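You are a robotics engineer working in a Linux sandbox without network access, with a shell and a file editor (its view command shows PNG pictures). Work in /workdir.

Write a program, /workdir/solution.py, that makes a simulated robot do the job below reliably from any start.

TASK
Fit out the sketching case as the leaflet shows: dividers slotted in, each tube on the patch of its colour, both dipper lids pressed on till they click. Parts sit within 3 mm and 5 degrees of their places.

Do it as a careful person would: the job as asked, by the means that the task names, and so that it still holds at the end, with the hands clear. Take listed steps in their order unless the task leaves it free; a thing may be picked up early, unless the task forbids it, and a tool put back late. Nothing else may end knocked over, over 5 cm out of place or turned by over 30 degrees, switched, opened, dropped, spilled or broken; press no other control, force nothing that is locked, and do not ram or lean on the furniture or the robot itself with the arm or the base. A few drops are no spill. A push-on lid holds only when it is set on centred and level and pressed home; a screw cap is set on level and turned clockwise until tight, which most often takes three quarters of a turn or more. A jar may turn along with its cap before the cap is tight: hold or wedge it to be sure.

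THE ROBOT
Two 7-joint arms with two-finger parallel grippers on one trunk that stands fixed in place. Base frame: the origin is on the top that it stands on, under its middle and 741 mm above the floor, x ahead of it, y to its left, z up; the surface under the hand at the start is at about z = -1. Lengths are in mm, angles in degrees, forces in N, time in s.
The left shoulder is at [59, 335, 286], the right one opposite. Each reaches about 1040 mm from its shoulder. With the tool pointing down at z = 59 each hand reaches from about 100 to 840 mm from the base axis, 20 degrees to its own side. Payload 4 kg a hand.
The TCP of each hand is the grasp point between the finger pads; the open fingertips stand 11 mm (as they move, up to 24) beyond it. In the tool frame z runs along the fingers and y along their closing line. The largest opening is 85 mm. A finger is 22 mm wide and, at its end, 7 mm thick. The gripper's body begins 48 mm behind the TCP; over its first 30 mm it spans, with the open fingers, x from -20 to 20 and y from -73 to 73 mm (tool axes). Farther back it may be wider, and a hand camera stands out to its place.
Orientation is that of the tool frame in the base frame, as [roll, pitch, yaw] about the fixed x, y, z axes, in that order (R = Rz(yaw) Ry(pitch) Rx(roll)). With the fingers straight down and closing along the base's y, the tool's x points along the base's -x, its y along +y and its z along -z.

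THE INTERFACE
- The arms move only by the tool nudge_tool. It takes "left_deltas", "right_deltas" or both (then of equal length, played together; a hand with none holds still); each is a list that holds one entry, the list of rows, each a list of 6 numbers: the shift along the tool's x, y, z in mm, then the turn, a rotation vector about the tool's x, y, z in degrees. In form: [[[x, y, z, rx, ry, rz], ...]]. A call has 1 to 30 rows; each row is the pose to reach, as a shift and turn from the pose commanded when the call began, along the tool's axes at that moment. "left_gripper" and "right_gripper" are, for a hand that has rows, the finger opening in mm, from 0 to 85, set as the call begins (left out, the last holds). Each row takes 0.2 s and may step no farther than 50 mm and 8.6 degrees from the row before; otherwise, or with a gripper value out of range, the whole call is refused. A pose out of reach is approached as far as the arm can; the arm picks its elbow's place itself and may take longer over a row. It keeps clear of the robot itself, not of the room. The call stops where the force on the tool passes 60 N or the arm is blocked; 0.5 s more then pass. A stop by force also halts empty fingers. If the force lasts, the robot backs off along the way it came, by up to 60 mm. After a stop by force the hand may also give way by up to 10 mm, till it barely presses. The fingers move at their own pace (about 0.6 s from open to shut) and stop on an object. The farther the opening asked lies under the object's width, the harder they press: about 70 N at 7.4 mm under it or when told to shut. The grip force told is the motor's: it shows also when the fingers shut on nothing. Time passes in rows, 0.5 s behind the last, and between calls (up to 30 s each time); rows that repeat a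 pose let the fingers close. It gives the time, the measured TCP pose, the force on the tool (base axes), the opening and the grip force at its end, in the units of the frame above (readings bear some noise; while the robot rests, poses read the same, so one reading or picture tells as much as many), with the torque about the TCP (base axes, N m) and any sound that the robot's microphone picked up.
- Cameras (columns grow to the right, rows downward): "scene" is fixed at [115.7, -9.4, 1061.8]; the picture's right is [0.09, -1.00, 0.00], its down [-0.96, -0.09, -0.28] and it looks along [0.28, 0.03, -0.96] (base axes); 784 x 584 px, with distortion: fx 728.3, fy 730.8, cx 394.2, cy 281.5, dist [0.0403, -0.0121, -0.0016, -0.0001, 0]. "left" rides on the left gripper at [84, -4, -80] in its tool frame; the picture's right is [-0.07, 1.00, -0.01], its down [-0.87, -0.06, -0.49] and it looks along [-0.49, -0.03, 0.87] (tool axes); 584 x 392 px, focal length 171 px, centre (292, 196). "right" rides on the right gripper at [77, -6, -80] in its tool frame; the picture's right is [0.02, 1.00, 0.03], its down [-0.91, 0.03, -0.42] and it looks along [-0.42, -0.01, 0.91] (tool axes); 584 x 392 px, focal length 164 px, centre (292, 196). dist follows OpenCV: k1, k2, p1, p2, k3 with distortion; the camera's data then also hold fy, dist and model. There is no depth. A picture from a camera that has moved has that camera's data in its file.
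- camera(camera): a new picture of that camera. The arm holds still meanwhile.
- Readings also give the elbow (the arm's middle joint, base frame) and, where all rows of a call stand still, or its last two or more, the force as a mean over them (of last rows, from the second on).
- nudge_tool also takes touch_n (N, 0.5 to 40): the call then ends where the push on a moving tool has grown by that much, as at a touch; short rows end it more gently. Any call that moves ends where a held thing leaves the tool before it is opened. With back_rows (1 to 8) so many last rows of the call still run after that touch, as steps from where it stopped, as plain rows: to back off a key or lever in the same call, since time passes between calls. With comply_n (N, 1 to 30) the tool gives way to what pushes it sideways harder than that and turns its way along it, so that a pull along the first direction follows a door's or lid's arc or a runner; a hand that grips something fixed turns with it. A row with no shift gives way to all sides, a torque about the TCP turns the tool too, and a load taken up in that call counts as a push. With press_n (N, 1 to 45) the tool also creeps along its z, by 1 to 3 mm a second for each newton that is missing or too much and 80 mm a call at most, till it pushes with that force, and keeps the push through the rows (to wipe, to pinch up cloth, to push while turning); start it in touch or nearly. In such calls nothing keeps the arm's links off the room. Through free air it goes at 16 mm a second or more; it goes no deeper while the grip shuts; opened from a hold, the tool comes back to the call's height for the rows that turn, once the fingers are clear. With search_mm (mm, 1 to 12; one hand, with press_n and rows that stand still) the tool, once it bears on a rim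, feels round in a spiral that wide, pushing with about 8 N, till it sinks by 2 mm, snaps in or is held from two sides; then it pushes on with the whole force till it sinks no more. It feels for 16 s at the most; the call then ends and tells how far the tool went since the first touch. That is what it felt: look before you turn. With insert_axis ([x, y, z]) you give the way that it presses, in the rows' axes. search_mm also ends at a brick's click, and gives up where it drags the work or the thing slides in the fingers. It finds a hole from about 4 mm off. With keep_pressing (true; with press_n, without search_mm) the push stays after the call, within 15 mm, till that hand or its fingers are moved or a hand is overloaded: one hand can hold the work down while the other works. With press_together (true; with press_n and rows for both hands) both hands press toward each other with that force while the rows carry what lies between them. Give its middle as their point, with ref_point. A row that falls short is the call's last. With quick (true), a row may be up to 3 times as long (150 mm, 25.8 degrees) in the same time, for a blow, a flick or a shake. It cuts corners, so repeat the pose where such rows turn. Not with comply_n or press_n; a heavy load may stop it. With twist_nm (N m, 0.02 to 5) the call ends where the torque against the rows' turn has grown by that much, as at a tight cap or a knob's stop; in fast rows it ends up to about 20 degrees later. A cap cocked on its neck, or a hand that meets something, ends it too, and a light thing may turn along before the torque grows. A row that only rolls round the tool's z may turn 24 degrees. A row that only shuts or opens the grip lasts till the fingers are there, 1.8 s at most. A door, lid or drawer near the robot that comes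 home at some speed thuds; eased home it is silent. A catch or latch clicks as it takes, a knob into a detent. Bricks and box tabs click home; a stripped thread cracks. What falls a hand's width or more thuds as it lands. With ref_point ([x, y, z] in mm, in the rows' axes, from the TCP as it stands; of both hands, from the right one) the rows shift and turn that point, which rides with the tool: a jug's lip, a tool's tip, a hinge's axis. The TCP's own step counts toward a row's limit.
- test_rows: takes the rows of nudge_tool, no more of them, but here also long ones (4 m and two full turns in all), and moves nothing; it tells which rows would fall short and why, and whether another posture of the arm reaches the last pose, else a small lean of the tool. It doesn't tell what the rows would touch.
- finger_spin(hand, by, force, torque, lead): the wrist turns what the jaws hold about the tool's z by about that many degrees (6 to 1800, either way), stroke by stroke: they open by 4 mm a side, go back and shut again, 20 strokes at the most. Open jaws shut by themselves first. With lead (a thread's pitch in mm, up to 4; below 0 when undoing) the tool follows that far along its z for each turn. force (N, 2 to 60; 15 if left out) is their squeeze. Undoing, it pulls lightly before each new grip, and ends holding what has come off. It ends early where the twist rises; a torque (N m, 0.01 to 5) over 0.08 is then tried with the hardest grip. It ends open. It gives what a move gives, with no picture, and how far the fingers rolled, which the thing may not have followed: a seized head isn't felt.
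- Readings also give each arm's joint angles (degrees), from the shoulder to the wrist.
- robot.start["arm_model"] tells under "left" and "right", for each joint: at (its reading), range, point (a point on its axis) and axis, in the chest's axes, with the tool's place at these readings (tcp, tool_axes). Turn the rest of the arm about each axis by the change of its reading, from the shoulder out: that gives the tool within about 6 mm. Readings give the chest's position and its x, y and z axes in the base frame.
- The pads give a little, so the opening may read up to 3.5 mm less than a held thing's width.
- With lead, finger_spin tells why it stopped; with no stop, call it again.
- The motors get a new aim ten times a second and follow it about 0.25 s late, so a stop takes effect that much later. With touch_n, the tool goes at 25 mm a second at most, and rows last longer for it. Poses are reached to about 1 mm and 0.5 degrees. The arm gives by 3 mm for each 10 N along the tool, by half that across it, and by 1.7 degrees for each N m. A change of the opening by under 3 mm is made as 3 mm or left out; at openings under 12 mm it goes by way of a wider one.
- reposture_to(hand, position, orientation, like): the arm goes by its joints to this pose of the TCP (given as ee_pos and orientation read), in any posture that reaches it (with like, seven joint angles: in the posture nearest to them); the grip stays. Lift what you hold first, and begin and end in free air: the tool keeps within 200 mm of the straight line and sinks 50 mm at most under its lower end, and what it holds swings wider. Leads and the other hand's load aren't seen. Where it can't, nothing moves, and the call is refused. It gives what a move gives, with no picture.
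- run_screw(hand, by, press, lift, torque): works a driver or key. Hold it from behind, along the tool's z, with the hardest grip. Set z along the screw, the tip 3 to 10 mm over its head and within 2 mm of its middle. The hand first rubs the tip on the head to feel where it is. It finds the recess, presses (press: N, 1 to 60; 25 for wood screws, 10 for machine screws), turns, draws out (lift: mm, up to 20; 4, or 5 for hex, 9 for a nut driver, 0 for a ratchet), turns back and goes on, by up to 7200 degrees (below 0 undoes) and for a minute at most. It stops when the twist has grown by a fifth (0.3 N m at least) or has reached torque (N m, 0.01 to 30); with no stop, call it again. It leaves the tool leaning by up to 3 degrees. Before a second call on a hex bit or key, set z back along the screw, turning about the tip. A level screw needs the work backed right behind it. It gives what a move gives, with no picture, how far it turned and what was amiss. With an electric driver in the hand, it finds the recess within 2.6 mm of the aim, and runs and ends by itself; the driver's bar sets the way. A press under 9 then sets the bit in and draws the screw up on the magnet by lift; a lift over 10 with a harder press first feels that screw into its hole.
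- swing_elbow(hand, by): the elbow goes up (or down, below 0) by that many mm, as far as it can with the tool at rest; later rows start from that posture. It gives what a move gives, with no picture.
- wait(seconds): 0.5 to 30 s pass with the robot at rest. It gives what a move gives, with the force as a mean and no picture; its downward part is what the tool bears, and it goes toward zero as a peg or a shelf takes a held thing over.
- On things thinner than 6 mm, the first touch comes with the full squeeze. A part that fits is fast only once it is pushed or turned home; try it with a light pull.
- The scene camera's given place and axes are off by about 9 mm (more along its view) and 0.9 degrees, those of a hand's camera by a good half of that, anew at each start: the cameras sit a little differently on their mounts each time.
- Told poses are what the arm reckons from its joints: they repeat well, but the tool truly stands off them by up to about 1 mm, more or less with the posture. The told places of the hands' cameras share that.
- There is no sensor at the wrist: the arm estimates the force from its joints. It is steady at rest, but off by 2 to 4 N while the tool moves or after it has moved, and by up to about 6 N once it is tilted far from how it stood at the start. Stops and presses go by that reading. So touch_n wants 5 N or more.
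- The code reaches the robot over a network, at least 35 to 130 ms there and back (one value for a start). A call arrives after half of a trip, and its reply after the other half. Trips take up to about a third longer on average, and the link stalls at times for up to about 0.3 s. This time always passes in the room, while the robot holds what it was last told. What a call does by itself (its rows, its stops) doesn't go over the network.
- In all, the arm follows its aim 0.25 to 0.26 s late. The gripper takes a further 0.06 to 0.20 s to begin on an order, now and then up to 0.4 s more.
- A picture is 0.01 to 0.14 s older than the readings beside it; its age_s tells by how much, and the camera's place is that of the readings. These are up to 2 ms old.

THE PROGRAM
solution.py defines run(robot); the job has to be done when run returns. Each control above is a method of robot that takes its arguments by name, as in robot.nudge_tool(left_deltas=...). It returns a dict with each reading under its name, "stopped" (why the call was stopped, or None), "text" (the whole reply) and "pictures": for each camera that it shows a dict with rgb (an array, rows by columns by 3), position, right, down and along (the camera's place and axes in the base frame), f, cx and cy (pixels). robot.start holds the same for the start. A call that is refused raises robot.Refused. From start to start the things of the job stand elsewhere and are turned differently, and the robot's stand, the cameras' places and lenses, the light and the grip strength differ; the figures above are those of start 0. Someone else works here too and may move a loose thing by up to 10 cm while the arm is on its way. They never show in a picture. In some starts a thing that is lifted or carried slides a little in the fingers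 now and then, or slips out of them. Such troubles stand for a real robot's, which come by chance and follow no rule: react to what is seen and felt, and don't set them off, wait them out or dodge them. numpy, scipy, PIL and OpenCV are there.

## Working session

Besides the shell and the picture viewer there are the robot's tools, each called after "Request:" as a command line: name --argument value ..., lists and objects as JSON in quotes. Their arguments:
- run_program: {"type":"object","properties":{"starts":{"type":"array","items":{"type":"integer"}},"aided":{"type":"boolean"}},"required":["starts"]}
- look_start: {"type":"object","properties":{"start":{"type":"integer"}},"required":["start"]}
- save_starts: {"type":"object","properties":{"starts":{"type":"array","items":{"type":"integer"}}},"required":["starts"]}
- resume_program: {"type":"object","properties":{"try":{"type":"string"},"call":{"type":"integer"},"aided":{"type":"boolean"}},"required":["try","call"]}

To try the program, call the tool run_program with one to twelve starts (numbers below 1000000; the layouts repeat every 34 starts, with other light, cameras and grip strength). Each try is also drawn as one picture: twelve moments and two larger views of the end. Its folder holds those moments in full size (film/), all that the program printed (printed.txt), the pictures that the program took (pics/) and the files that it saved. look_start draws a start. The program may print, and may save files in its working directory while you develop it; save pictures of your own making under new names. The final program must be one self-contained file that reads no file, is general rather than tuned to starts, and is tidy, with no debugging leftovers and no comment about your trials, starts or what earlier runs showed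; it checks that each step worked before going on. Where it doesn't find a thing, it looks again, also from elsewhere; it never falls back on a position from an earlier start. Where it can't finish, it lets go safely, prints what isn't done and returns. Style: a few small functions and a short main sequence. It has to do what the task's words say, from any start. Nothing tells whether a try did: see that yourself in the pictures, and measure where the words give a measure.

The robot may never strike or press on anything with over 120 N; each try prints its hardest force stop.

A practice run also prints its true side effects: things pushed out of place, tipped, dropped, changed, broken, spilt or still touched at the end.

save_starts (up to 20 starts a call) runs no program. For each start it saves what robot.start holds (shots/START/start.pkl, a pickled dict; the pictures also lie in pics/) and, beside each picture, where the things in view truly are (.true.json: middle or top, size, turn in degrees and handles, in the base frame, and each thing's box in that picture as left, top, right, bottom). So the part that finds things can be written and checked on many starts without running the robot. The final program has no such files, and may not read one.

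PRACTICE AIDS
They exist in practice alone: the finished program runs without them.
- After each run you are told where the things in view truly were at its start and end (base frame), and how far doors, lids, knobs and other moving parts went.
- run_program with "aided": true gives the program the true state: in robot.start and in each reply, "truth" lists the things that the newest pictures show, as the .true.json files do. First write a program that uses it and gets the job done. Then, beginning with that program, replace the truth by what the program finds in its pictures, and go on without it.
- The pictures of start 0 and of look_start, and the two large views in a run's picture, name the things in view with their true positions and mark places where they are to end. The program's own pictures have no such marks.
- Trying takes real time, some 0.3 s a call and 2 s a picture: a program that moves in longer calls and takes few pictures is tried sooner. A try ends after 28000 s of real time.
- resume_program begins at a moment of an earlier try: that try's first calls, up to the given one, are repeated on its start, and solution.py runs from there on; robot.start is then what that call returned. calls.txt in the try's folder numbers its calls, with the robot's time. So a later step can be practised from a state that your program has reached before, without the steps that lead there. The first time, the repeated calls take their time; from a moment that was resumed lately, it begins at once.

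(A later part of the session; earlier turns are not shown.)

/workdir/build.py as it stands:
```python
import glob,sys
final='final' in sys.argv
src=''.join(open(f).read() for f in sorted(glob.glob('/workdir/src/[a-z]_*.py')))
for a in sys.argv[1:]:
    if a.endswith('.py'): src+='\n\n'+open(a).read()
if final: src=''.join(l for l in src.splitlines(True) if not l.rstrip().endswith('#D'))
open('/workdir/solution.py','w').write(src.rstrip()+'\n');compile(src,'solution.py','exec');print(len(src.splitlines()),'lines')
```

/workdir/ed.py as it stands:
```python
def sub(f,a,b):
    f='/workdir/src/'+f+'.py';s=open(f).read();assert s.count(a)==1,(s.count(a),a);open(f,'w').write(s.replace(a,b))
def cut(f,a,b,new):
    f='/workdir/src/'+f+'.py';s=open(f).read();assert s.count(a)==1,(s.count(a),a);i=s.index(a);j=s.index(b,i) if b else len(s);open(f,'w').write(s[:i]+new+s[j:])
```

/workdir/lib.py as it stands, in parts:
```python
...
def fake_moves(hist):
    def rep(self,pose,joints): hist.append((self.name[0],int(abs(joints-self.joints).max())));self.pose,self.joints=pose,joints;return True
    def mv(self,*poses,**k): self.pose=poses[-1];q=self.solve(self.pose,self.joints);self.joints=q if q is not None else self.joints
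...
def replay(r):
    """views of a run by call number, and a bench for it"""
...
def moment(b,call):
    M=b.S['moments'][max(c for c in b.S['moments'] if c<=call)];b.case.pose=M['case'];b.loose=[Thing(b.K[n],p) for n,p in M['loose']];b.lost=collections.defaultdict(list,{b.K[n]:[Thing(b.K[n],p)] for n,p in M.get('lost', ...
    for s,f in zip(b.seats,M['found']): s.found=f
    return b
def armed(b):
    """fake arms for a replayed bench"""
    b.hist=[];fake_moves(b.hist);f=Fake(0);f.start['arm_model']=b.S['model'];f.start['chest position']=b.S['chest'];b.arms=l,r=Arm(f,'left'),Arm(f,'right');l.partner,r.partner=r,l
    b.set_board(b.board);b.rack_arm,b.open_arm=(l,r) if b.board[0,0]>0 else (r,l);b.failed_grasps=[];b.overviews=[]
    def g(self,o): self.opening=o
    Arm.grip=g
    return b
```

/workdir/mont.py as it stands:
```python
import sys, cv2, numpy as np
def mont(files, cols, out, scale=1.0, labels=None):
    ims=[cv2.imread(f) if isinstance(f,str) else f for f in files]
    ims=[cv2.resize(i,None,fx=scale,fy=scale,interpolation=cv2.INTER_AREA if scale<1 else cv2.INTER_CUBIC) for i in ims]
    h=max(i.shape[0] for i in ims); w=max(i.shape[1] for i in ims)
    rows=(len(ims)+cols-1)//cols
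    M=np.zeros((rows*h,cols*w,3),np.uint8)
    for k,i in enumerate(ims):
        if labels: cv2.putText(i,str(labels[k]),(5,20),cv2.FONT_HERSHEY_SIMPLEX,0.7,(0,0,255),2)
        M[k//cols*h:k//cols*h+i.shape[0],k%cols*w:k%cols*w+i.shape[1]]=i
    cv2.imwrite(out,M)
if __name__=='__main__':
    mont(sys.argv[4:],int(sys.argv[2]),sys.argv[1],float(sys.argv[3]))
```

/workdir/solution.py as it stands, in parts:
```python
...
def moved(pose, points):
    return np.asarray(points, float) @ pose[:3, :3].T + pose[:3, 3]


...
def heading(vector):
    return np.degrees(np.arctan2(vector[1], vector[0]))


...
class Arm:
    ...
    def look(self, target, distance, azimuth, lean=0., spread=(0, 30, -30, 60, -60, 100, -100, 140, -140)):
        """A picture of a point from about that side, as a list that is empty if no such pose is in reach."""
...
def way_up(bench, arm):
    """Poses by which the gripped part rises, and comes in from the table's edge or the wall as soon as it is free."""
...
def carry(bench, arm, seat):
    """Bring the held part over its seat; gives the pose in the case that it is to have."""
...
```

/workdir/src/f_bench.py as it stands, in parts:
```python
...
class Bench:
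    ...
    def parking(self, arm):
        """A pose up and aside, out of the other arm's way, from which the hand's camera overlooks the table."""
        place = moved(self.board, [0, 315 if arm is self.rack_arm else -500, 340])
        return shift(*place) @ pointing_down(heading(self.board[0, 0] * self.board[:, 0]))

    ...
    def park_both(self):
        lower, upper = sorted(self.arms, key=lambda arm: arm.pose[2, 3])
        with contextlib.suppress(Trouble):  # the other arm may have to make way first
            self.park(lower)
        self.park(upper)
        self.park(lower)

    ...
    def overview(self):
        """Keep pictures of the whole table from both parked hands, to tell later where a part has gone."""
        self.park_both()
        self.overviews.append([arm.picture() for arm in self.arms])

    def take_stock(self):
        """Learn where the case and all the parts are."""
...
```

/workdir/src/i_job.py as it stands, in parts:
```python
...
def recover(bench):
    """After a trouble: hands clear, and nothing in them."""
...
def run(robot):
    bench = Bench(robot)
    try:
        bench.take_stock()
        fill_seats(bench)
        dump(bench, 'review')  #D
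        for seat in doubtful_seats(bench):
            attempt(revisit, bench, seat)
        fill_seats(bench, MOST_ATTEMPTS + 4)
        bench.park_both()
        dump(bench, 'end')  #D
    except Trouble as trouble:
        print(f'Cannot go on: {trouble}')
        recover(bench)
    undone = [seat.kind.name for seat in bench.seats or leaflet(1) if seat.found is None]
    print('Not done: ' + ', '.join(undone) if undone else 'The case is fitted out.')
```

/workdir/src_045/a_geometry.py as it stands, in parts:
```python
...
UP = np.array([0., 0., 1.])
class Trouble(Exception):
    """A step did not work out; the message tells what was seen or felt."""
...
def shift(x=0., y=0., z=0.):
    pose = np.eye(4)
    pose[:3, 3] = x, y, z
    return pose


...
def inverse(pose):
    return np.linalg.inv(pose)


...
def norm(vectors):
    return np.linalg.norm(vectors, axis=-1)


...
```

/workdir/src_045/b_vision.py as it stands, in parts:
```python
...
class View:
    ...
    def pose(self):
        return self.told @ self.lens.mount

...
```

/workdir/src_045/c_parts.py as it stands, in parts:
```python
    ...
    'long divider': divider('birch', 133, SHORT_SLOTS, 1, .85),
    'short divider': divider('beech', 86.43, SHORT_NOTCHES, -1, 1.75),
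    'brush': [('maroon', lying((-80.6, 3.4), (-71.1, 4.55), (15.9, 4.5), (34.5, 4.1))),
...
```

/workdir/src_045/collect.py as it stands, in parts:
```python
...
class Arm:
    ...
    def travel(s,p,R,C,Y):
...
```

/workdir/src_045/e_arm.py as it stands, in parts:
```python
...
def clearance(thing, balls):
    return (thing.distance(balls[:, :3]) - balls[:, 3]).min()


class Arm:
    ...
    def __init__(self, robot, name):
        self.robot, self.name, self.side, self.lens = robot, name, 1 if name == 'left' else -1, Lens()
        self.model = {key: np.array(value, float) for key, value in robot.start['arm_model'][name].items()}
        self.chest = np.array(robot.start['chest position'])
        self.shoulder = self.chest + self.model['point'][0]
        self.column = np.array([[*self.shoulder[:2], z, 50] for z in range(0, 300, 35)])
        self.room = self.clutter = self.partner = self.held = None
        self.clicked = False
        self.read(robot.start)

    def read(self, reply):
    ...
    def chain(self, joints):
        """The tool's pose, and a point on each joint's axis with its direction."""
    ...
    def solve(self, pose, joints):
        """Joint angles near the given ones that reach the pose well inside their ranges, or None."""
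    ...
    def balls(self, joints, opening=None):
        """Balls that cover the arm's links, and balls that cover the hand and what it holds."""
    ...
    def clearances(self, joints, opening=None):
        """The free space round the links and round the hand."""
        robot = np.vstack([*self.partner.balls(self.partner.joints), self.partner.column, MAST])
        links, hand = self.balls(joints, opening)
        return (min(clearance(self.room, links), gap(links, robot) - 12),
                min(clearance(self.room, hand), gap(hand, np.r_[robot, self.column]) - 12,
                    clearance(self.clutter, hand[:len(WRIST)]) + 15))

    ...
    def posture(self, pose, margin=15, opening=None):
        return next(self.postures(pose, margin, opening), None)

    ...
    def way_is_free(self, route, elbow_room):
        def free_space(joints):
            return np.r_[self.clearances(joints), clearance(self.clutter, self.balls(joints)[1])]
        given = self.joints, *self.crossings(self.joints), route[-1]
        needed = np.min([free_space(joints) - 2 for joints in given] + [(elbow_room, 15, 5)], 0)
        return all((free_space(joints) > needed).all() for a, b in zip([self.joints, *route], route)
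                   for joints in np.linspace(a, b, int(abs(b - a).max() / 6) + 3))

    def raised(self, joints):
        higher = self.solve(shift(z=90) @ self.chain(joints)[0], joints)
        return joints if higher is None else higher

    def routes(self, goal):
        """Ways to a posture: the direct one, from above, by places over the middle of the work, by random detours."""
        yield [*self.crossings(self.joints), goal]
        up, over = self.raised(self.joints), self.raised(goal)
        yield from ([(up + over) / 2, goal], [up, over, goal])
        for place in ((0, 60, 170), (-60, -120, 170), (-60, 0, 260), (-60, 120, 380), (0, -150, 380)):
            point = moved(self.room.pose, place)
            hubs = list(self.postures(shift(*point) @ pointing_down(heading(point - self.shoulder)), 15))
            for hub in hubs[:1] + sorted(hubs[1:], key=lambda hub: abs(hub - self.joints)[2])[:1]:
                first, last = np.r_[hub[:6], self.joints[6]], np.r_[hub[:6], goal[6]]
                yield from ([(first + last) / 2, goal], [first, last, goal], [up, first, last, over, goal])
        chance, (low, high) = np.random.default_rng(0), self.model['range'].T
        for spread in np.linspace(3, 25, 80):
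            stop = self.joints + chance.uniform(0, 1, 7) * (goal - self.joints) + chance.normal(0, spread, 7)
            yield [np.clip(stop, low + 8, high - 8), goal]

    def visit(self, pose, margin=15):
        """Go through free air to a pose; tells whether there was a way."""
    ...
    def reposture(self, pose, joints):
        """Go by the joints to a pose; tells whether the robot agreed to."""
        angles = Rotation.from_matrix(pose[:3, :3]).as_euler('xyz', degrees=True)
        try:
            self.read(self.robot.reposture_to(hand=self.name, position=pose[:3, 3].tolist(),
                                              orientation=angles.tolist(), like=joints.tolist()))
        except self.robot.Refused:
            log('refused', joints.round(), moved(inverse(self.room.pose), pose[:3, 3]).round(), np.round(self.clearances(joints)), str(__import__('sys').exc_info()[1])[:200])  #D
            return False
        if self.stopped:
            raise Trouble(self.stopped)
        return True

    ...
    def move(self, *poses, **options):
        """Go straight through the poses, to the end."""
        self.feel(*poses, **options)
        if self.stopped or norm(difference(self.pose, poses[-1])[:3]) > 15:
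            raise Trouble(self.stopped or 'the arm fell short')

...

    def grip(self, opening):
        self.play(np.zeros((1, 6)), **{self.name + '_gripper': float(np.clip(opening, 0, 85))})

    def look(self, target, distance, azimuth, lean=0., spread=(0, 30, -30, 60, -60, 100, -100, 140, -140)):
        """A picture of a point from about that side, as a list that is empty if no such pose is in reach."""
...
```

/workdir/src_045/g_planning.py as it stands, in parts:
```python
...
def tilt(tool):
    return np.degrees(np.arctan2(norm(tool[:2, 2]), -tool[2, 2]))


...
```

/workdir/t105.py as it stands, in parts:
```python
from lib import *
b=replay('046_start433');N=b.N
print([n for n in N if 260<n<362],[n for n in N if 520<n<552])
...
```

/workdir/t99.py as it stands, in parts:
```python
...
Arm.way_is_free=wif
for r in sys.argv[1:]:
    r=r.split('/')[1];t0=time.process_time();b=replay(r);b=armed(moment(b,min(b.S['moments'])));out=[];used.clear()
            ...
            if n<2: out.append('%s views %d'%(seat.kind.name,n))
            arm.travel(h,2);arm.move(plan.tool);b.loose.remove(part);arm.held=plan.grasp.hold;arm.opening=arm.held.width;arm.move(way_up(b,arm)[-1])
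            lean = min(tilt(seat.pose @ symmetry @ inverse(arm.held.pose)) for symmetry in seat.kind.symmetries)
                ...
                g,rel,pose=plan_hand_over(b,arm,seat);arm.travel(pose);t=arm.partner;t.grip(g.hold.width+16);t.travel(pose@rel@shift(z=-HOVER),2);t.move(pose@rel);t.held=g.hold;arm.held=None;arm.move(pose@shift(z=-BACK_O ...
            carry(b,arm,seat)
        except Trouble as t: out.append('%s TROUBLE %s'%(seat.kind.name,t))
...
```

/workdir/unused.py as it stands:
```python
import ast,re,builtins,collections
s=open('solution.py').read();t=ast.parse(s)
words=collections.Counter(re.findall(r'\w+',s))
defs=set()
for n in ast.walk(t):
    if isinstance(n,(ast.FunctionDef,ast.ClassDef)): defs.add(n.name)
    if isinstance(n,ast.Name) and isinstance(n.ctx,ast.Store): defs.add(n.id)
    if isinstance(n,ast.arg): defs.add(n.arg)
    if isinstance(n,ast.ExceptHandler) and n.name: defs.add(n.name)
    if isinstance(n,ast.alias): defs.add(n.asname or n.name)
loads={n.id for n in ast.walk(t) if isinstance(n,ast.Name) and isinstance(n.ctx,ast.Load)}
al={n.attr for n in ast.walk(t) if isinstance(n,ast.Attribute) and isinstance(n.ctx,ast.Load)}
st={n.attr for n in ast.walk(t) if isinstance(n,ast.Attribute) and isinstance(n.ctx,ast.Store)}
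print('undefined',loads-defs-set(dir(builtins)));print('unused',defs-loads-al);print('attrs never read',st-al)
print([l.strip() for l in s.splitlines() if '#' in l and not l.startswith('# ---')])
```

```bash
cd /workdir && cat > t106.py <<'EOF'
from lib import *
b=replay('046_start433');E={e['n']:e for e in b.S['seen']}
ns=[337,352,360,[n for n in b.N if n>361][0]]
mont([(b.V[n].rgb[0:330,100:480,::-1]).astype(np.uint8).copy() for n in ns],4,'v/a.png',1.,[str(n) for n in ns])
b=armed(moment(b,0));b.loose=[p for p in b.loose if p.shape.family!='divider'];b.park_both();l,r=b.arms;K=b.K['short divider']
l.opening=20;l.travel(E[322]['tool'],2);l.move(E[330]['tool']);l.opening=4
g=min(K.grasps,key=lambda g:norm(g.hold.position-[56,0,20])+g.hold.width+tilt(inverse(g.hold.pose)));l.held=g.hold;print(g.hold.position,l.visit(E[332]['tool']),l.joints)
fs=lambda a,q: np.r_[a.clearances(q), clearance(a.clutter, a.balls(q)[1])]
for n in (334,337): print(n,r.visit(E[n]['tool'],18),r.joints,fs(r,r.joints))
for up in (None,343,352):
    if up: print(l.visit(E[up]['tool']))
    j=r.posture(b.parking(r));R=list(r.routes(j));print(up,fs(r,r.joints),[[i for i,x in enumerate(R) if r.way_is_free(x,m)][:6] for m in (25,8)])
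    for x in R[:3]:
        st=[r.joints,*x];print('  ',[np.min([fs(r,q) for q in np.linspace(a,c,int(abs(c-a).max()/6)+3)],0).round().astype(int).tolist() for a,c in zip(st,st[1:])])
EOF
python3 t106.py; grep -E "^(30[0-9]|31[0-9]|32[0-9]|33[0-9]) " runs/046_start433/calls.txt | awk '{printf "%s %s %s;",$1,$2,substr($4,1,3)}'
```

```text
[56.05 -0.   18.33] True [  4.51  22.68   1.09 102.16  12.64  57.25 -12.93]
334 True [ 30.74  48.46  -3.85  57.68 -55.66  63.11 -88.46] [200.83  27.96 195.02]
337 True [73.89 30.15  6.71 92.73 72.12 19.9  90.41] [101.87  24.57 194.51]
None [101.87  24.57 194.51] [[], []]
   [[102, -6, 195]]
   [[102, -16, 195], [242, 153, 281]]
   [[90, 4, 195], [90, -21, 285], [270, 158, 286]]
False
343 [101.87  24.57 194.51] [[], []]
   [[102, -6, 195]]
   [[102, -16, 195], [242, 153, 281]]
   [[90, 4, 195], [90, -21, 285], [270, 158, 286]]
False
352 [101.87  24.57 194.51] [[], []]
   [[102, -6, 195]]
   [[102, -16, 195], [242, 153, 281]]
   [[90, 4, 195], [90, -21, 285], [270, 158, 286]]
300 591.2 rep;301 595.3 rep;302 599.5 rep;303 599.5 cam;304 607.7 rep;305 614.1 rep;306 614.2 cam;307 617.3 cam;308 629.6 rep;309 633.7 rep;310 637.8 rep;311 637.8 cam;312 646.2 rep;313 652.6 rep;314 652.7 cam;315 658.2 rep;316 659.3 rep;317 664.1 rep;318 664.1 cam;319 664.2 cam;320 678.2 nud;321 681.6 rep;322 681.7 cam;323 686.6 rep;324 686.7 cam;325 688.4 rep;326 688.5 cam;327 693.5 rep;328 693.6 cam;329 705.3 nud;330 706.5 nud;331 706.5 cam;332 708.4 rep;333 708.5 cam;334 712.0 rep;335 712.8 nud;336 721.2 nud;337 724.6 rep;338 724.7 cam;339 729.8 rep;
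```

View /workdir/v/a.png

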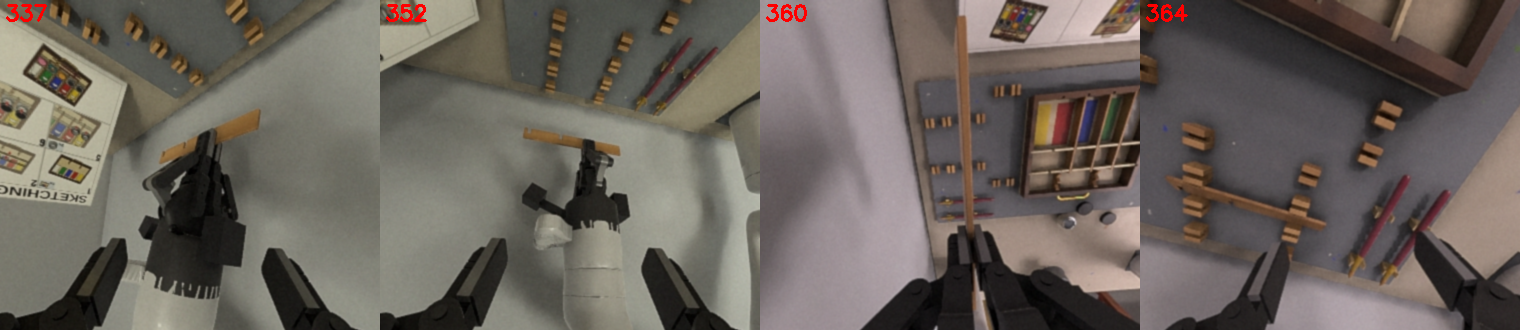

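```bash
cd /workdir && python3 - <<'EOF'
from ed import *
sub('e_arm', "        self.clicked = False\n        self.read(robot.start)", "        self.clicked, self.trail = False, []  # the postures that it came by, the latest first\n        self.read(robot.start)")
sub('e_arm', '''    def raised(self, joints):
        higher = self.solve(shift(z=90) @ self.chain(joints)[0], joints)
        return joints if higher is None else higher
''', '''    def shifted(self, joints, step):
        """The posture with the tool shifted by a step, if that is in reach."""
        other = self.solve(shift(*step) @ self.chain(joints)[0], joints)
        return joints if other is None else other
''')
sub('e_arm', '''the direct one, from above, by places over the middle of the work, by random detours."""''',
 '''the direct one, from above, over the middle of the work, drawing back first, by detours."""''')
sub('e_arm', "up, over = self.raised(self.joints), self.raised(goal)", "up, over = self.shifted(self.joints, 90 * UP), self.shifted(goal, 90 * UP)")
sub('e_arm', "        chance, (low, high) =", """        yield from ([self.shifted(self.joints, 120 * way), goal] for way in (-self.pose[:3, 2], np.array([0, self.side, 0])))
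        yield from ([*self.trail[:count + 1], goal] for count in range(len(self.trail)))
        chance, (low, high) =""")
sub('e_arm', """        angles = Rotation.from_matrix(pose[:3, :3]).as_euler('xyz', degrees=True)
""", """        angles = Rotation.from_matrix(pose[:3, :3]).as_euler('xyz', degrees=True)
        self.trail = [self.joints, *self.trail[:7]]
""")
sub('e_arm', """    def grip(self, opening):
""", """    def grip(self, opening):
        if self.held:
            raise Trouble('a part is still in the fingers')
""")
sub('f_bench', """        self.park_both()
        self.overviews.append(""", """        self.park_both()
        if any(arm.held for arm in self.arms):
            raise Trouble('a part is still in the fingers')
        self.overviews.append(""")
sub('i_job', """        print(f'Cannot go on: {trouble}')
        recover(bench)
""", """        print(f'Cannot go on: {trouble}')
    recover(bench)
""")
EOF
grep -n "\.grip(" src/[f-i]_*.py | cut -c1-120; grep -n "raised(" src/*.py; sed -i 's/def rep(self,pose,joints): /def rep(self,pose,joints): self.trail=[self.joints,*self.trail[:7]];/' lib.py; python3 t106.py | grep -v "^   "
```

```text
src/f_bench.py:192:                arm.grip(85)
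src/h_handling.py:55:    arm.grip(0)
src/h_handling.py:71:    arm.grip(hold.width - kind.squeeze)
src/h_handling.py:73:        arm.grip(hold.width - 8)
src/h_handling.py:76:        arm.grip(max(arm.opening, hold.width) + LET_GO)
src/h_handling.py:126:    arm.grip(plan.opening)
src/h_handling.py:134:        arm.grip(plan.opening)
src/h_handling.py:204:    taker.grip(grasp.hold.width + 16)
src/h_handling.py:213:    giver.grip(giver.opening + 16)
src/h_handling.py:262:    arm.grip(width + next((extra for extra in (16, 12, 8, 5, 4) if finger_room(things, arm.pose, w
src/i_job.py:37:    arm.grip(kind.straddle)
src/i_job.py:68:    arm.grip(0)
src/i_job.py:119:    arm.grip(60)
src/i_job.py:130:    arm.grip(85)
src/i_job.py:152:                arm.grip(arm.opening + 2 * LET_GO)
[56.05 -0.   18.33] True [  4.51  22.68   1.09 102.16  12.64  57.25 -12.93]
334 True [ 30.74  48.46  -3.85  57.68 -55.66  63.11 -88.46] [200.83  27.96 195.02]
337 True [73.89 30.15  6.71 92.73 72.12 19.9  90.41] [101.87  24.57 194.51]
None [101.87  24.57 194.51] [[27, 28, 29, 30, 31, 32], [27, 28, 29, 30, 31, 32]]
False
343 [101.87  24.57 194.51] [[27, 28, 29, 30, 31, 32], [27, 28, 29, 30, 31, 32]]
False
352 [101.87  24.57 194.51] [[27, 28, 29, 30, 31, 32], [27, 28, 29, 30, 31, 32]]
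```

```bash
cd /workdir && python3 - <<'EOF'
s=open('t99.py').read()
s=s.replace("for r in sys.argv[1:]:","""def second(b,arm):
    arm.visit(shift(z=60)@arm.pose);other,point=arm.partner,moved(arm.pose,arm.held.position);closing=arm.pose[:3,1]*np.sign(arm.pose[1,1]*arm.side)
    [other.look(point,250,a,-55) or other.look(point,330,a,-45) for a in heading(closing)+np.array([-30,30])]
    if not other.visit(b.parking(other)): raise Trouble('STUCK')
for r in sys.argv[1:]:""").replace("arm.move(way_up(b,arm)[-1])","arm.move(way_up(b,arm)[-1]);second(b,arm)").replace("            carry(b,arm,seat)","            carry(b,arm,seat);second(b,arm)").replace("if n<2:","if n<1:")
open('t107.py','w').write(s)
EOF
(timeout 240 python3 t107.py runs/046_start433/state.pkl $(cat l1) > o1.txt 2>&1 & timeout 240 python3 t107.py $(cat l2) > o2.txt 2>&1; wait); cat o1.txt o2.txt; python3 build.py final && python3 unused.py | head -3; awk 'length>130' solution.py; python3 -c "import ast;ast.parse(open('solution.py').read())"; rm -rf src_049; cp -r src src_049
```

```text
046_start433 25 tight 7 cpu 111 
033_start123 21 tight 0 cpu 118 green tube TROUBLE it needs a better grip
1956 lines
undefined set()
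unused {'run', '_'}
attrs never read set()
```

Request:
run_program --starts '[440,441,442,444,445,447,450,453,455,457]'

```text
start 440: the program ran to its end; ended at 1434 s after 850 calls; force stops 0; side effects: none; picture: runs/049_start440/film.png
truly, at the start (base frame, mm): long divider middle [441.0, 175.0, 28.0], turned 179.0 degrees; long divider middle [441.0, 212.0, 28.0], turned 179.0 degrees; short divider middle [443.0, 254.0, 28.0], turned 179.0 degrees; short divider middle [444.0, 294.0, 28.0], turned 179.0 degrees; short divider middle [445.0, 334.0, 28.0], turned 179.0 degrees; short divider middle [446.0, 375.0, 28.0], turned 179.0 degrees; yellow gouache tube middle [314.0, -316.0, 21.0], turned 177.0 degrees; red gouache tube middle [639.0, -309.0, 9.0], turned -42.0 degrees; blue gouache tube middle [179.0, -158.0, 9.0], turned 177.0 degrees; green gouache tube middle [630.0, -370.0, 9.0], turned 117.0 degrees; white gouache tube middle [393.0, -329.0, 21.0], turned -175.0 degrees; water dipper middle [427.0, -197.0, 25.0], turned 150.0 degrees; travel brush middle [289.0, 305.0, 23.0], turned 89.0 degrees; water dipper middle [461.0, -276.0, 25.0], turned -80.0 degrees; travel brush middle [238.0, 306.0, 23.0], turned 89.0 degrees; round sponge middle [369.0, -248.0, 22.0]
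truly, at the end (base frame, mm): long divider middle [408.0, -1.0, 26.0], turned -91.0 degrees; long divider middle [352.0, 0.0, 26.0], turned -91.0 degrees; short divider middle [430.0, -83.0, 26.0], turned -1.0 degrees; short divider middle [432.0, -29.0, 26.0], turned -1.0 degrees; short divider middle [434.0, 26.0, 26.0], turned -2.0 degrees; short divider middle [435.0, 78.0, 26.0], turned -1.0 degrees; yellow gouache tube middle [466.0, 105.0, 27.0], turned -92.0 degrees; red gouache tube middle [464.0, 51.0, 27.0], turned -88.0 degrees; blue gouache tube middle [464.0, -2.0, 27.0], turned -93.0 degrees; green gouache tube middle [462.0, -57.0, 27.0], turned -90.0 degrees; white gouache tube middle [461.0, -111.0, 27.0], turned -88.0 degrees; water dipper middle [383.0, 109.0, 31.0], turned -164.0 degrees; travel brush middle [333.0, 0.0, 34.0], turned -91.0 degrees; water dipper middle [382.0, 54.0, 31.0], turned -81.0 degrees; travel brush middle [311.0, 0.0, 34.0], turned -91.0 degrees; round sponge middle [380.0, -1.0, 28.0]
red tube: it needs a better grip
The case is fitted out.

start 441: the program ran to its end; ended at 1363 s after 840 calls; force stops 0; side effects: none; picture: runs/049_start441/film.png
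truly, at the start (base frame, mm): long divider middle [422.0, 256.0, 27.0], turned -174.0 degrees; long divider middle [418.0, 293.0, 27.0], turned -174.0 degrees; short divider middle [413.0, 334.0, 27.0], turned 6.0 degrees; short divider middle [409.0, 374.0, 27.0], turned 6.0 degrees; short divider middle [404.0, 414.0, 27.0], turned -174.0 degrees; short divider middle [400.0, 454.0, 27.0], turned 6.0 degrees; yellow gouache tube middle [442.0, -257.0, 21.0], turned 32.0 degrees; red gouache tube middle [660.0, -281.0, 11.0], turned 77.0 degrees; blue gouache tube middle [409.0, -335.0, 9.0], turned -77.0 degrees; green gouache tube middle [353.0, -252.0, 21.0], turned 176.0 degrees; white gouache tube middle [511.0, -260.0, 21.0], turned 62.0 degrees; water dipper middle [228.0, 38.0, 24.0], turned -26.0 degrees; travel brush middle [255.0, 364.0, 22.0], turned 96.0 degrees; water dipper middle [577.0, -67.0, 24.0], turned -77.0 degrees; travel brush middle [204.0, 358.0, 22.0], turned 96.0 degrees; round sponge middle [456.0, -122.0, 22.0]
truly, at the end (base frame, mm): long divider middle [413.0, 78.0, 26.0], turned 97.0 degrees; long divider middle [358.0, 73.0, 26.0], turned 96.0 degrees; short divider middle [447.0, 1.0, 26.0], turned 6.0 degrees; short divider middle [441.0, 55.0, 26.0], turned 6.0 degrees; short divider middle [434.0, 108.0, 26.0], turned 7.0 degrees; short divider middle [429.0, 161.0, 26.0], turned 6.0 degrees; yellow gouache tube middle [456.0, 191.0, 26.0], turned -82.0 degrees; red gouache tube middle [462.0, 139.0, 26.0], turned -83.0 degrees; blue gouache tube middle [468.0, 85.0, 26.0], turned -84.0 degrees; green gouache tube middle [475.0, 30.0, 26.0], turned -82.0 degrees; white gouache tube middle [480.0, -22.0, 26.0], turned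 -84.0 degrees; water dipper middle [374.0, 183.0, 30.0], turned -12.0 degrees; travel brush middle [339.0, 69.0, 34.0], turned -84.0 degrees; water dipper middle [380.0, 128.0, 30.0], turned -91.0 degrees; travel brush middle [318.0, 66.0, 34.0], turned -84.0 degrees; round sponge middle [386.0, 76.0, 27.0]
dipper: it is no longer there
The case is fitted out.

start 442: the program ran to its end; ended at 1614 s after 950 calls; force stops 0; side effects: none; picture: runs/049_start442/film.png
truly, at the start (base frame, mm): long divider middle [444.0, 168.0, 27.0], turned 171.0 degrees; long divider middle [451.0, 210.0, 30.0], turned 174.0 degrees; short divider middle [440.0, 247.0, 30.0], turned 168.0 degrees; short divider middle [458.0, 289.0, 30.0], turned -6.0 degrees; short divider middle [462.0, 328.0, 30.0], turned 174.0 degrees; short divider middle [466.0, 367.0, 30.0], turned 174.0 degrees; yellow gouache tube middle [287.0, -294.0, 23.0], turned 1.0 degrees; red gouache tube middle [422.0, -315.0, 23.0], turned 171.0 degrees; blue gouache tube middle [341.0, -329.0, 23.0], turned -169.0 degrees; green gouache tube middle [513.0, -319.0, 23.0], turned -27.0 degrees; white gouache tube middle [177.0, -333.0, 23.0], turned -176.0 degrees; water dipper middle [254.0, -205.0, 27.0], turned -156.0 degrees; travel brush middle [309.0, 310.0, 25.0], turned 84.0 degrees; water dipper middle [563.0, -317.0, 15.0], turned -167.0 degrees; travel brush middle [260.0, 315.0, 25.0], turned 84.0 degrees; round sponge middle [478.0, -249.0, 24.0]
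truly, at the end (base frame, mm): long divider middle [403.0, 5.0, 28.0], turned 85.0 degrees; long divider middle [349.0, 10.0, 28.0], turned 84.0 degrees; short divider middle [419.0, -77.0, 28.0], turned -5.0 degrees; short divider middle [425.0, -23.0, 28.0], turned -5.0 degrees; short divider middle [430.0, 28.0, 28.0], turned -5.0 degrees; short divider middle [434.0, 80.0, 28.0], turned -5.0 degrees; yellow gouache tube middle [467.0, 104.0, 29.0], turned -95.0 degrees; red gouache tube middle [462.0, 51.0, 29.0], turned -93.0 degrees; blue gouache tube middle [456.0, -1.0, 29.0], turned -97.0 degrees; green gouache tube middle [452.0, -52.0, 29.0], turned -94.0 degrees; white gouache tube middle [447.0, -104.0, 29.0], turned -95.0 degrees; water dipper middle [385.0, 113.0, 32.0], turned -155.0 degrees; travel brush middle [330.0, 12.0, 36.0], turned -95.0 degrees; water dipper middle [380.0, 60.0, 32.0], turned -166.0 degrees; travel brush middle [309.0, 13.0, 36.0], turned -95.0 degrees; round sponge middle [375.0, 7.0, 30.0]
long divider: stopped in row 6 (left hand): the held thing left the tool; the commanded pose is now the measured one
green tube: stopped in row 6 (right hand): the held thing left the tool; the commanded pose is now the measured one
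blue tube: it is not in the fingers
The case is fitted out.

start 444: the program ran to its end; ended at 1258 s after 781 calls; force stops 0; side effects: none; picture: runs/049_start444/film.png
truly, at the start (base frame, mm): long divider middle [470.0, 179.0, 29.0], turned -5.0 degrees; long divider middle [473.0, 216.0, 29.0], turned 175.0 degrees; short divider middle [477.0, 257.0, 29.0], turned -5.0 degrees; short divider middle [480.0, 298.0, 29.0], turned -5.0 degrees; short divider middle [484.0, 338.0, 29.0], turned -5.0 degrees; short divider middle [487.0, 378.0, 29.0], turned -5.0 degrees; yellow gouache tube middle [295.0, -334.0, 22.0], turned -10.0 degrees; red gouache tube middle [596.0, -354.0, 17.0], turned 112.0 degrees; blue gouache tube middle [233.0, -321.0, 22.0], turned 144.0 degrees; green gouache tube middle [463.0, -328.0, 22.0], turned -135.0 degrees; white gouache tube middle [380.0, -349.0, 22.0], turned 48.0 degrees; water dipper middle [202.0, -305.0, 26.0], turned -73.0 degrees; travel brush middle [326.0, 318.0, 24.0], turned 85.0 degrees; water dipper middle [213.0, -246.0, 26.0], turned -18.0 degrees; travel brush middle [275.0, 322.0, 24.0], turned 85.0 degrees; round sponge middle [527.0, -262.0, 23.0]
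truly, at the end (base frame, mm): long divider middle [426.0, 4.0, 27.0], turned 85.0 degrees; long divider middle [370.0, 8.0, 27.0], turned -95.0 degrees; short divider middle [444.0, -79.0, 27.0], turned -5.0 degrees; short divider middle [449.0, -24.0, 27.0], turned -5.0 degrees; short divider middle [453.0, 29.0, 27.0], turned -5.0 degrees; short divider middle [458.0, 82.0, 27.0], turned -4.0 degrees; yellow gouache tube middle [491.0, 107.0, 28.0], turned -93.0 degrees; red gouache tube middle [487.0, 55.0, 28.0], turned -95.0 degrees; blue gouache tube middle [482.0, -1.0, 28.0], turned -93.0 degrees; green gouache tube middle [476.0, -56.0, 28.0], turned -94.0 degrees; white gouache tube middle [473.0, -109.0, 28.0], turned -93.0 degrees; water dipper middle [403.0, 61.0, 32.0], turned -73.0 degrees; travel brush middle [351.0, 11.0, 35.0], turned -95.0 degrees; water dipper middle [408.0, 115.0, 32.0], turned -17.0 degrees; travel brush middle [329.0, 13.0, 35.0], turned -95.0 degrees; round sponge middle [398.0, 6.0, 29.0]
The case is fitted out.

start 445: the program ran to its end; ended at 1428 s after 845 calls; force stops 0; side effects: none; picture: runs/049_start445/film.png
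truly, at the start (base frame, mm): long divider middle [456.0, 259.0, 26.0], turned 6.0 degrees; long divider middle [451.0, 295.0, 26.0], turned -174.0 degrees; short divider middle [447.0, 336.0, 26.0], turned 6.0 degrees; short divider middle [442.0, 376.0, 26.0], turned -174.0 degrees; short divider middle [438.0, 416.0, 26.0], turned 6.0 degrees; short divider middle [433.0, 455.0, 26.0], turned -174.0 degrees; yellow gouache tube middle [471.0, -255.0, 20.0], turned 6.0 degrees; red gouache tube middle [282.0, -254.0, 20.0], turned -77.0 degrees; blue gouache tube middle [527.0, -249.0, 20.0], turned 23.0 degrees; green gouache tube middle [628.0, -240.0, 20.0], turned -6.0 degrees; white gouache tube middle [398.0, -264.0, 20.0], turned 6.0 degrees; water dipper middle [348.0, -174.0, 23.0], turned -24.0 degrees; travel brush middle [289.0, 366.0, 21.0], turned 96.0 degrees; water dipper middle [572.0, -145.0, 23.0], turned 80.0 degrees; travel brush middle [239.0, 360.0, 21.0], turned 96.0 degrees; round sponge middle [461.0, -148.0, 21.0]
truly, at the end (base frame, mm): long divider middle [447.0, 81.0, 25.0], turned 97.0 degrees; long divider middle [393.0, 75.0, 25.0], turned -83.0 degrees; short divider middle [481.0, 4.0, 25.0], turned 6.0 degrees; short divider middle [475.0, 57.0, 25.0], turned 6.0 degrees; short divider middle [469.0, 109.0, 25.0], turned 6.0 degrees; short divider middle [464.0, 163.0, 25.0], turned 6.0 degrees; yellow gouache tube middle [490.0, 194.0, 25.0], turned -84.0 degrees; red gouache tube middle [496.0, 141.0, 25.0], turned -84.0 degrees; blue gouache tube middle [502.0, 87.0, 25.0], turned -83.0 degrees; green gouache tube middle [508.0, 33.0, 25.0], turned -83.0 degrees; white gouache tube middle [515.0, -20.0, 25.0],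 turned -84.0 degrees; water dipper middle [415.0, 131.0, 29.0], turned -25.0 degrees; travel brush middle [373.0, 72.0, 33.0], turned -84.0 degrees; water dipper middle [408.0, 184.0, 29.0], turned 141.0 degrees; travel brush middle [352.0, 70.0, 33.0], turned -84.0 degrees; round sponge middle [421.0, 78.0, 26.0]
blue tube: it is no longer there
The case is fitted out.

start 447: the program ran to its end; ended at 1496 s after 836 calls; force stops 0; side effects: none; picture: runs/049_start447/film.png
truly, at the start (base frame, mm): long divider middle [439.0, 235.0, 23.0], turned -174.0 degrees; long divider middle [435.0, 272.0, 23.0], turned -174.0 degrees; short divider middle [431.0, 314.0, 23.0], turned -174.0 degrees; short divider middle [427.0, 354.0, 23.0], turned 6.0 degrees; short divider middle [423.0, 395.0, 23.0], turned 6.0 degrees; short divider middle [419.0, 435.0, 23.0], turned -174.0 degrees; yellow gouache tube middle [525.0, -273.0, 16.0], turned 44.0 degrees; red gouache tube middle [643.0, -209.0, 11.0], turned 161.0 degrees; blue gouache tube middle [386.0, -296.0, 16.0], turned -1.0 degrees; green gouache tube middle [311.0, -300.0, 16.0], turned 163.0 degrees; white gouache tube middle [456.0, -274.0, 16.0], turned 179.0 degrees; water dipper middle [292.0, -195.0, 20.0], turned 75.0 degrees; travel brush middle [271.0, 346.0, 18.0], turned 96.0 degrees; water dipper middle [606.0, -299.0, 20.0], turned -6.0 degrees; round sponge middle [542.0, -125.0, 17.0]; low-tack tape roll middle [236.0, -264.0, 10.0], turned -147.0 degrees
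truly, at the end (base frame, mm): long divider middle [427.0, 55.0, 21.0], turned 96.0 degrees; long divider middle [372.0, 49.0, 21.0], turned 96.0 degrees; short divider middle [460.0, -24.0, 21.0], turned 6.0 degrees; short divider middle [455.0, 30.0, 21.0], turned 5.0 degrees; short divider middle [449.0, 84.0, 21.0], turned 5.0 degrees; short divider middle [444.0, 138.0, 21.0], turned 6.0 degrees; yellow gouache tube middle [473.0, 167.0, 22.0], turned -82.0 degrees; red gouache tube middle [479.0, 113.0, 22.0], turned -83.0 degrees; blue gouache tube middle [484.0, 60.0, 22.0], turned -85.0 degrees; green gouache tube middle [488.0, 7.0, 22.0], turned -85.0 degrees; white gouache tube middle [495.0, -47.0, 22.0], turned -85.0 degrees; water dipper middle [390.0, 161.0, 26.0], turned 106.0 degrees; travel brush middle [352.0, 47.0, 30.0], turned -84.0 degrees; water dipper middle [394.0, 107.0, 26.0], turned -20.0 degrees; travel brush middle [330.0, 45.0, 30.0], turned -84.0 degrees; round sponge middle [399.0, 52.0, 23.0]
blue tube: stopped in row 5 (right hand): the held thing left the tool; the commanded pose is now the measured one
The case is fitted out.

start 450: the program ran to its end; ended at 1638 s after 886 calls; force stops 0; side effects: none; picture: runs/049_start450/film.png
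truly, at the start (base frame, mm): long divider middle [487.0, -168.0, 26.0], turned 6.0 degrees; long divider middle [491.0, -204.0, 26.0], turned 6.0 degrees; short divider middle [495.0, -243.0, 26.0], turned -174.0 degrees; short divider middle [499.0, -281.0, 26.0], turned -174.0 degrees; short divider middle [504.0, -320.0, 26.0], turned 6.0 degrees; short divider middle [508.0, -358.0, 26.0], turned 6.0 degrees; yellow gouache tube middle [411.0, 343.0, 19.0], turned -77.0 degrees; red gouache tube middle [273.0, 298.0, 15.0], turned -75.0 degrees; blue gouache tube middle [499.0, 367.0, 19.0], turned -161.0 degrees; green gouache tube middle [633.0, 298.0, 19.0], turned 176.0 degrees; white gouache tube middle [566.0, 338.0, 19.0], turned 11.0 degrees; water dipper middle [645.0, 206.0, 23.0], turned 25.0 degrees; travel brush middle [647.0, -272.0, 21.0], turned -84.0 degrees; water dipper middle [356.0, 164.0, 23.0], turned 92.0 degrees; travel brush middle [696.0, -267.0, 21.0], turned -84.0 degrees; round sponge middle [388.0, 245.0, 20.0]
truly, at the end (base frame, mm): long divider middle [497.0, 4.0, 24.0], turned 96.0 degrees; long divider middle [550.0, 10.0, 24.0], turned -84.0 degrees; short divider middle [465.0, 78.0, 24.0], turned -174.0 degrees; short divider middle [471.0, 27.0, 24.0], turned -174.0 degrees; short divider middle [476.0, -25.0, 24.0], turned -174.0 degrees; short divider middle [482.0, -76.0, 24.0], turned -174.0 degrees; yellow gouache tube middle [454.0, -105.0, 25.0], turned 96.0 degrees; red gouache tube middle [449.0, -55.0, 25.0], turned 95.0 degrees; blue gouache tube middle [443.0, -1.0, 25.0], turned 98.0 degrees; green gouache tube middle [439.0, 48.0, 25.0], turned 95.0 degrees; white gouache tube middle [432.0, 100.0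, 25.0], turned 96.0 degrees; water dipper middle [529.0, -46.0, 28.0], turned -5.0 degrees; travel brush middle [569.0, 12.0, 32.0], turned 96.0 degrees; water dipper middle [534.0, -96.0, 28.0], turned 65.0 degrees; travel brush middle [589.0, 14.0, 32.0], turned 96.0 degrees; round sponge middle [523.0, 6.0, 26.0]
long divider: stopped (right hand): the held thing left the tool; the commanded pose is now the measured one
yellow tube: it is no longer there
The case is fitted out.

start 453: the program ran to its end; ended at 1369 s after 821 calls; force stops 0; side effects: none; picture: runs/049_start453/film.png
truly, at the start (base frame, mm): long divider middle [369.0, 231.0, 30.0], turned -176.0 degrees; long divider middle [366.0, 267.0, 30.0], turned -176.0 degrees; short divider middle [363.0, 308.0, 30.0], turned 4.0 degrees; short divider middle [360.0, 347.0, 30.0], turned -176.0 degrees; short divider middle [356.0, 386.0, 30.0], turned -176.0 degrees; short divider middle [353.0, 425.0, 30.0], turned -176.0 degrees; yellow gouache tube middle [286.0, -273.0, 23.0], turned 173.0 degrees; red gouache tube middle [509.0, -286.0, 23.0], turned -122.0 degrees; blue gouache tube middle [208.0, -316.0, 23.0], turned -170.0 degrees; green gouache tube middle [397.0, -353.0, 12.0], turned 101.0 degrees; white gouache tube middle [376.0, -256.0, 23.0], turned 133.0 degrees; water dipper middle [166.0, -71.0, 27.0], turned -6.0 degrees; water dipper middle [501.0, -167.0, 27.0], turned -91.0 degrees; round sponge middle [433.0, -180.0, 24.0]; low-tack tape roll middle [265.0, -179.0, 22.0], turned 175.0 degrees; travel soap middle [570.0, -284.0, 12.0], turned 127.0 degrees
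truly, at the end (base frame, mm): long divider middle [354.0, 57.0, 28.0], turned 95.0 degrees; long divider middle [300.0, 52.0, 28.0], turned -85.0 degrees; short divider middle [385.0, -20.0, 28.0], turned 4.0 degrees; short divider middle [381.0, 32.0, 28.0], turned 4.0 degrees; short divider middle [377.0, 84.0, 28.0], turned 4.0 degrees; short divider middle [372.0, 137.0, 28.0], turned 4.0 degrees; yellow gouache tube middle [400.0, 167.0, 29.0], turned -86.0 degrees; red gouache tube middle [404.0, 113.0, 29.0], turned -85.0 degrees; blue gouache tube middle [408.0, 59.0, 29.0], turned -86.0 degrees; green gouache tube middle [413.0, 9.0, 29.0], turned -86.0 degrees; white gouache tube middle [418.0, -45.0, 29.0], turned -86.0 degrees; water dipper middle [320.0, 159.0, 33.0], turned -6.0 degrees; travel brush middle [281.0, 51.0, 36.0], turned -86.0 degrees; water dipper middle [324.0, 108.0, 33.0], turned -92.0 degrees; travel brush middle [260.0, 48.0, 36.0], turned -86.0 degrees; round sponge middle [327.0, 54.0, 30.0]
short divider: stopped in row 5 (left hand): the held thing left the tool; the commanded pose is now the measured one
The case is fitted out.

start 455: the program ran to its end; ended at 1379 s after 828 calls; force stops 0; side effects: none; picture: runs/049_start455/film.png
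truly, at the start (base frame, mm): long divider middle [464.0, 208.0, 30.0], turned -177.0 degrees; long divider middle [462.0, 244.0, 30.0], turned -177.0 degrees; short divider middle [460.0, 285.0, 30.0], turned 3.0 degrees; short divider middle [458.0, 325.0, 30.0], turned 3.0 degrees; short divider middle [456.0, 364.0, 30.0], turned -177.0 degrees; short divider middle [454.0, 404.0, 30.0], turned 3.0 degrees; yellow gouache tube middle [382.0, -301.0, 23.0], turned 7.0 degrees; red gouache tube middle [645.0, -247.0, 18.0], turned 142.0 degrees; blue gouache tube middle [277.0, -300.0, 23.0], turned 145.0 degrees; green gouache tube middle [529.0, -284.0, 23.0], turned -26.0 degrees; white gouache tube middle [449.0, -297.0, 23.0], turned 157.0 degrees; water dipper middle [519.0, -216.0, 26.0], turned -18.0 degrees; travel brush middle [306.0, 324.0, 24.0], turned 93.0 degrees; water dipper middle [609.0, -73.0, 26.0], turned -114.0 degrees; travel brush middle [256.0, 315.0, 24.0], turned 93.0 degrees; round sponge middle [270.0, -213.0, 24.0]
truly, at the end (base frame, mm): long divider middle [443.0, 32.0, 28.0], turned 93.0 degrees; long divider middle [389.0, 29.0, 28.0], turned 93.0 degrees; short divider middle [472.0, -46.0, 28.0], turned 3.0 degrees; short divider middle [469.0, 6.0, 28.0], turned 3.0 degrees; short divider middle [467.0, 60.0, 28.0], turned 3.0 degrees; short divider middle [464.0, 113.0, 28.0], turned 3.0 degrees; yellow gouache tube middle [493.0, 140.0, 29.0], turned -87.0 degrees; red gouache tube middle [496.0, 88.0, 29.0], turned -87.0 degrees; blue gouache tube middle [499.0, 35.0, 29.0], turned -88.0 degrees; green gouache tube middle [501.0, -17.0, 29.0], turned -88.0 degrees; white gouache tube middle [503.0, -72.0, 29.0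], turned -85.0 degrees; water dipper middle [414.0, 84.0, 32.0], turned 27.0 degrees; travel brush middle [370.0, 28.0, 36.0], turned -87.0 degrees; water dipper middle [412.0, 136.0, 32.0], turned -86.0 degrees; travel brush middle [349.0, 27.0, 36.0], turned -87.0 degrees; round sponge middle [416.0, 31.0, 30.0]
green tube: it is no longer there
The case is fitted out.

start 457: the program ran to its end; ended at 1408 s after 767 calls; force stops 0; side effects: none; picture: runs/049_start457/film.png
truly, at the start (base frame, mm): long divider middle [391.0, 187.0, 23.0], turned 0.0 degrees; long divider middle [391.0, 225.0, 23.0], turned -180.0 degrees; short divider middle [391.0, 267.0, 23.0], turned 0.0 degrees; short divider middle [391.0, 308.0, 23.0], turned -180.0 degrees; short divider middle [391.0, 348.0, 23.0], turned -180.0 degrees; short divider middle [390.0, 389.0, 23.0], turned -180.0 degrees; yellow gouache tube middle [437.0, -328.0, 16.0], turned 84.0 degrees; red gouache tube middle [339.0, -317.0, 16.0], turned 20.0 degrees; blue gouache tube middle [177.0, -226.0, 16.0], turned 33.0 degrees; green gouache tube middle [207.0, -310.0, 16.0], turned -30.0 degrees; white gouache tube middle [283.0, -358.0, 16.0], turned 179.0 degrees; water dipper middle [184.0, -117.0, 19.0], turned 44.0 degrees; travel brush middle [235.0, 314.0, 17.0], turned 90.0 degrees; water dipper middle [398.0, -209.0, 19.0], turned -79.0 degrees; travel brush middle [183.0, 314.0, 18.0], turned -90.0 degrees; round sponge middle [503.0, -173.0, 17.0]
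truly, at the end (base frame, mm): long divider middle [363.0, 8.0, 21.0], turned -90.0 degrees; long divider middle [307.0, 8.0, 21.0], turned 90.0 degrees; short divider middle [389.0, -74.0, 21.0], turned 0.0 degrees; short divider middle [388.0, -19.0, 21.0], turned 0.0 degrees; short divider middle [388.0, 35.0, 21.0], turned 0.0 degrees; short divider middle [389.0, 90.0, 21.0], turned 0.0 degrees; yellow gouache tube middle [418.0, 117.0, 22.0], turned -90.0 degrees; red gouache tube middle [420.0, 64.0, 22.0], turned -92.0 degrees; blue gouache tube middle [419.0, 8.0, 22.0], turned -90.0 degrees; green gouache tube middle [419.0, -46.0, 22.0], turned -90.0 degrees; white gouache tube middle [420.0, -99.0, 22.0], turned -88.0 degrees; water dipper middle [336.0, 63.0, 25.0], turned 43.0 degrees; travel brush middle [287.0, 8.0, 29.0], turned -90.0 degrees; water dipper middle [335.0, 117.0, 25.0], turned -48.0 degrees; travel brush middle [266.0, 8.0, 29.0], turned -90.0 degrees; round sponge middle [334.0, 9.0, 23.0]
white tube: it needs a better grip
The case is fitted out.
```

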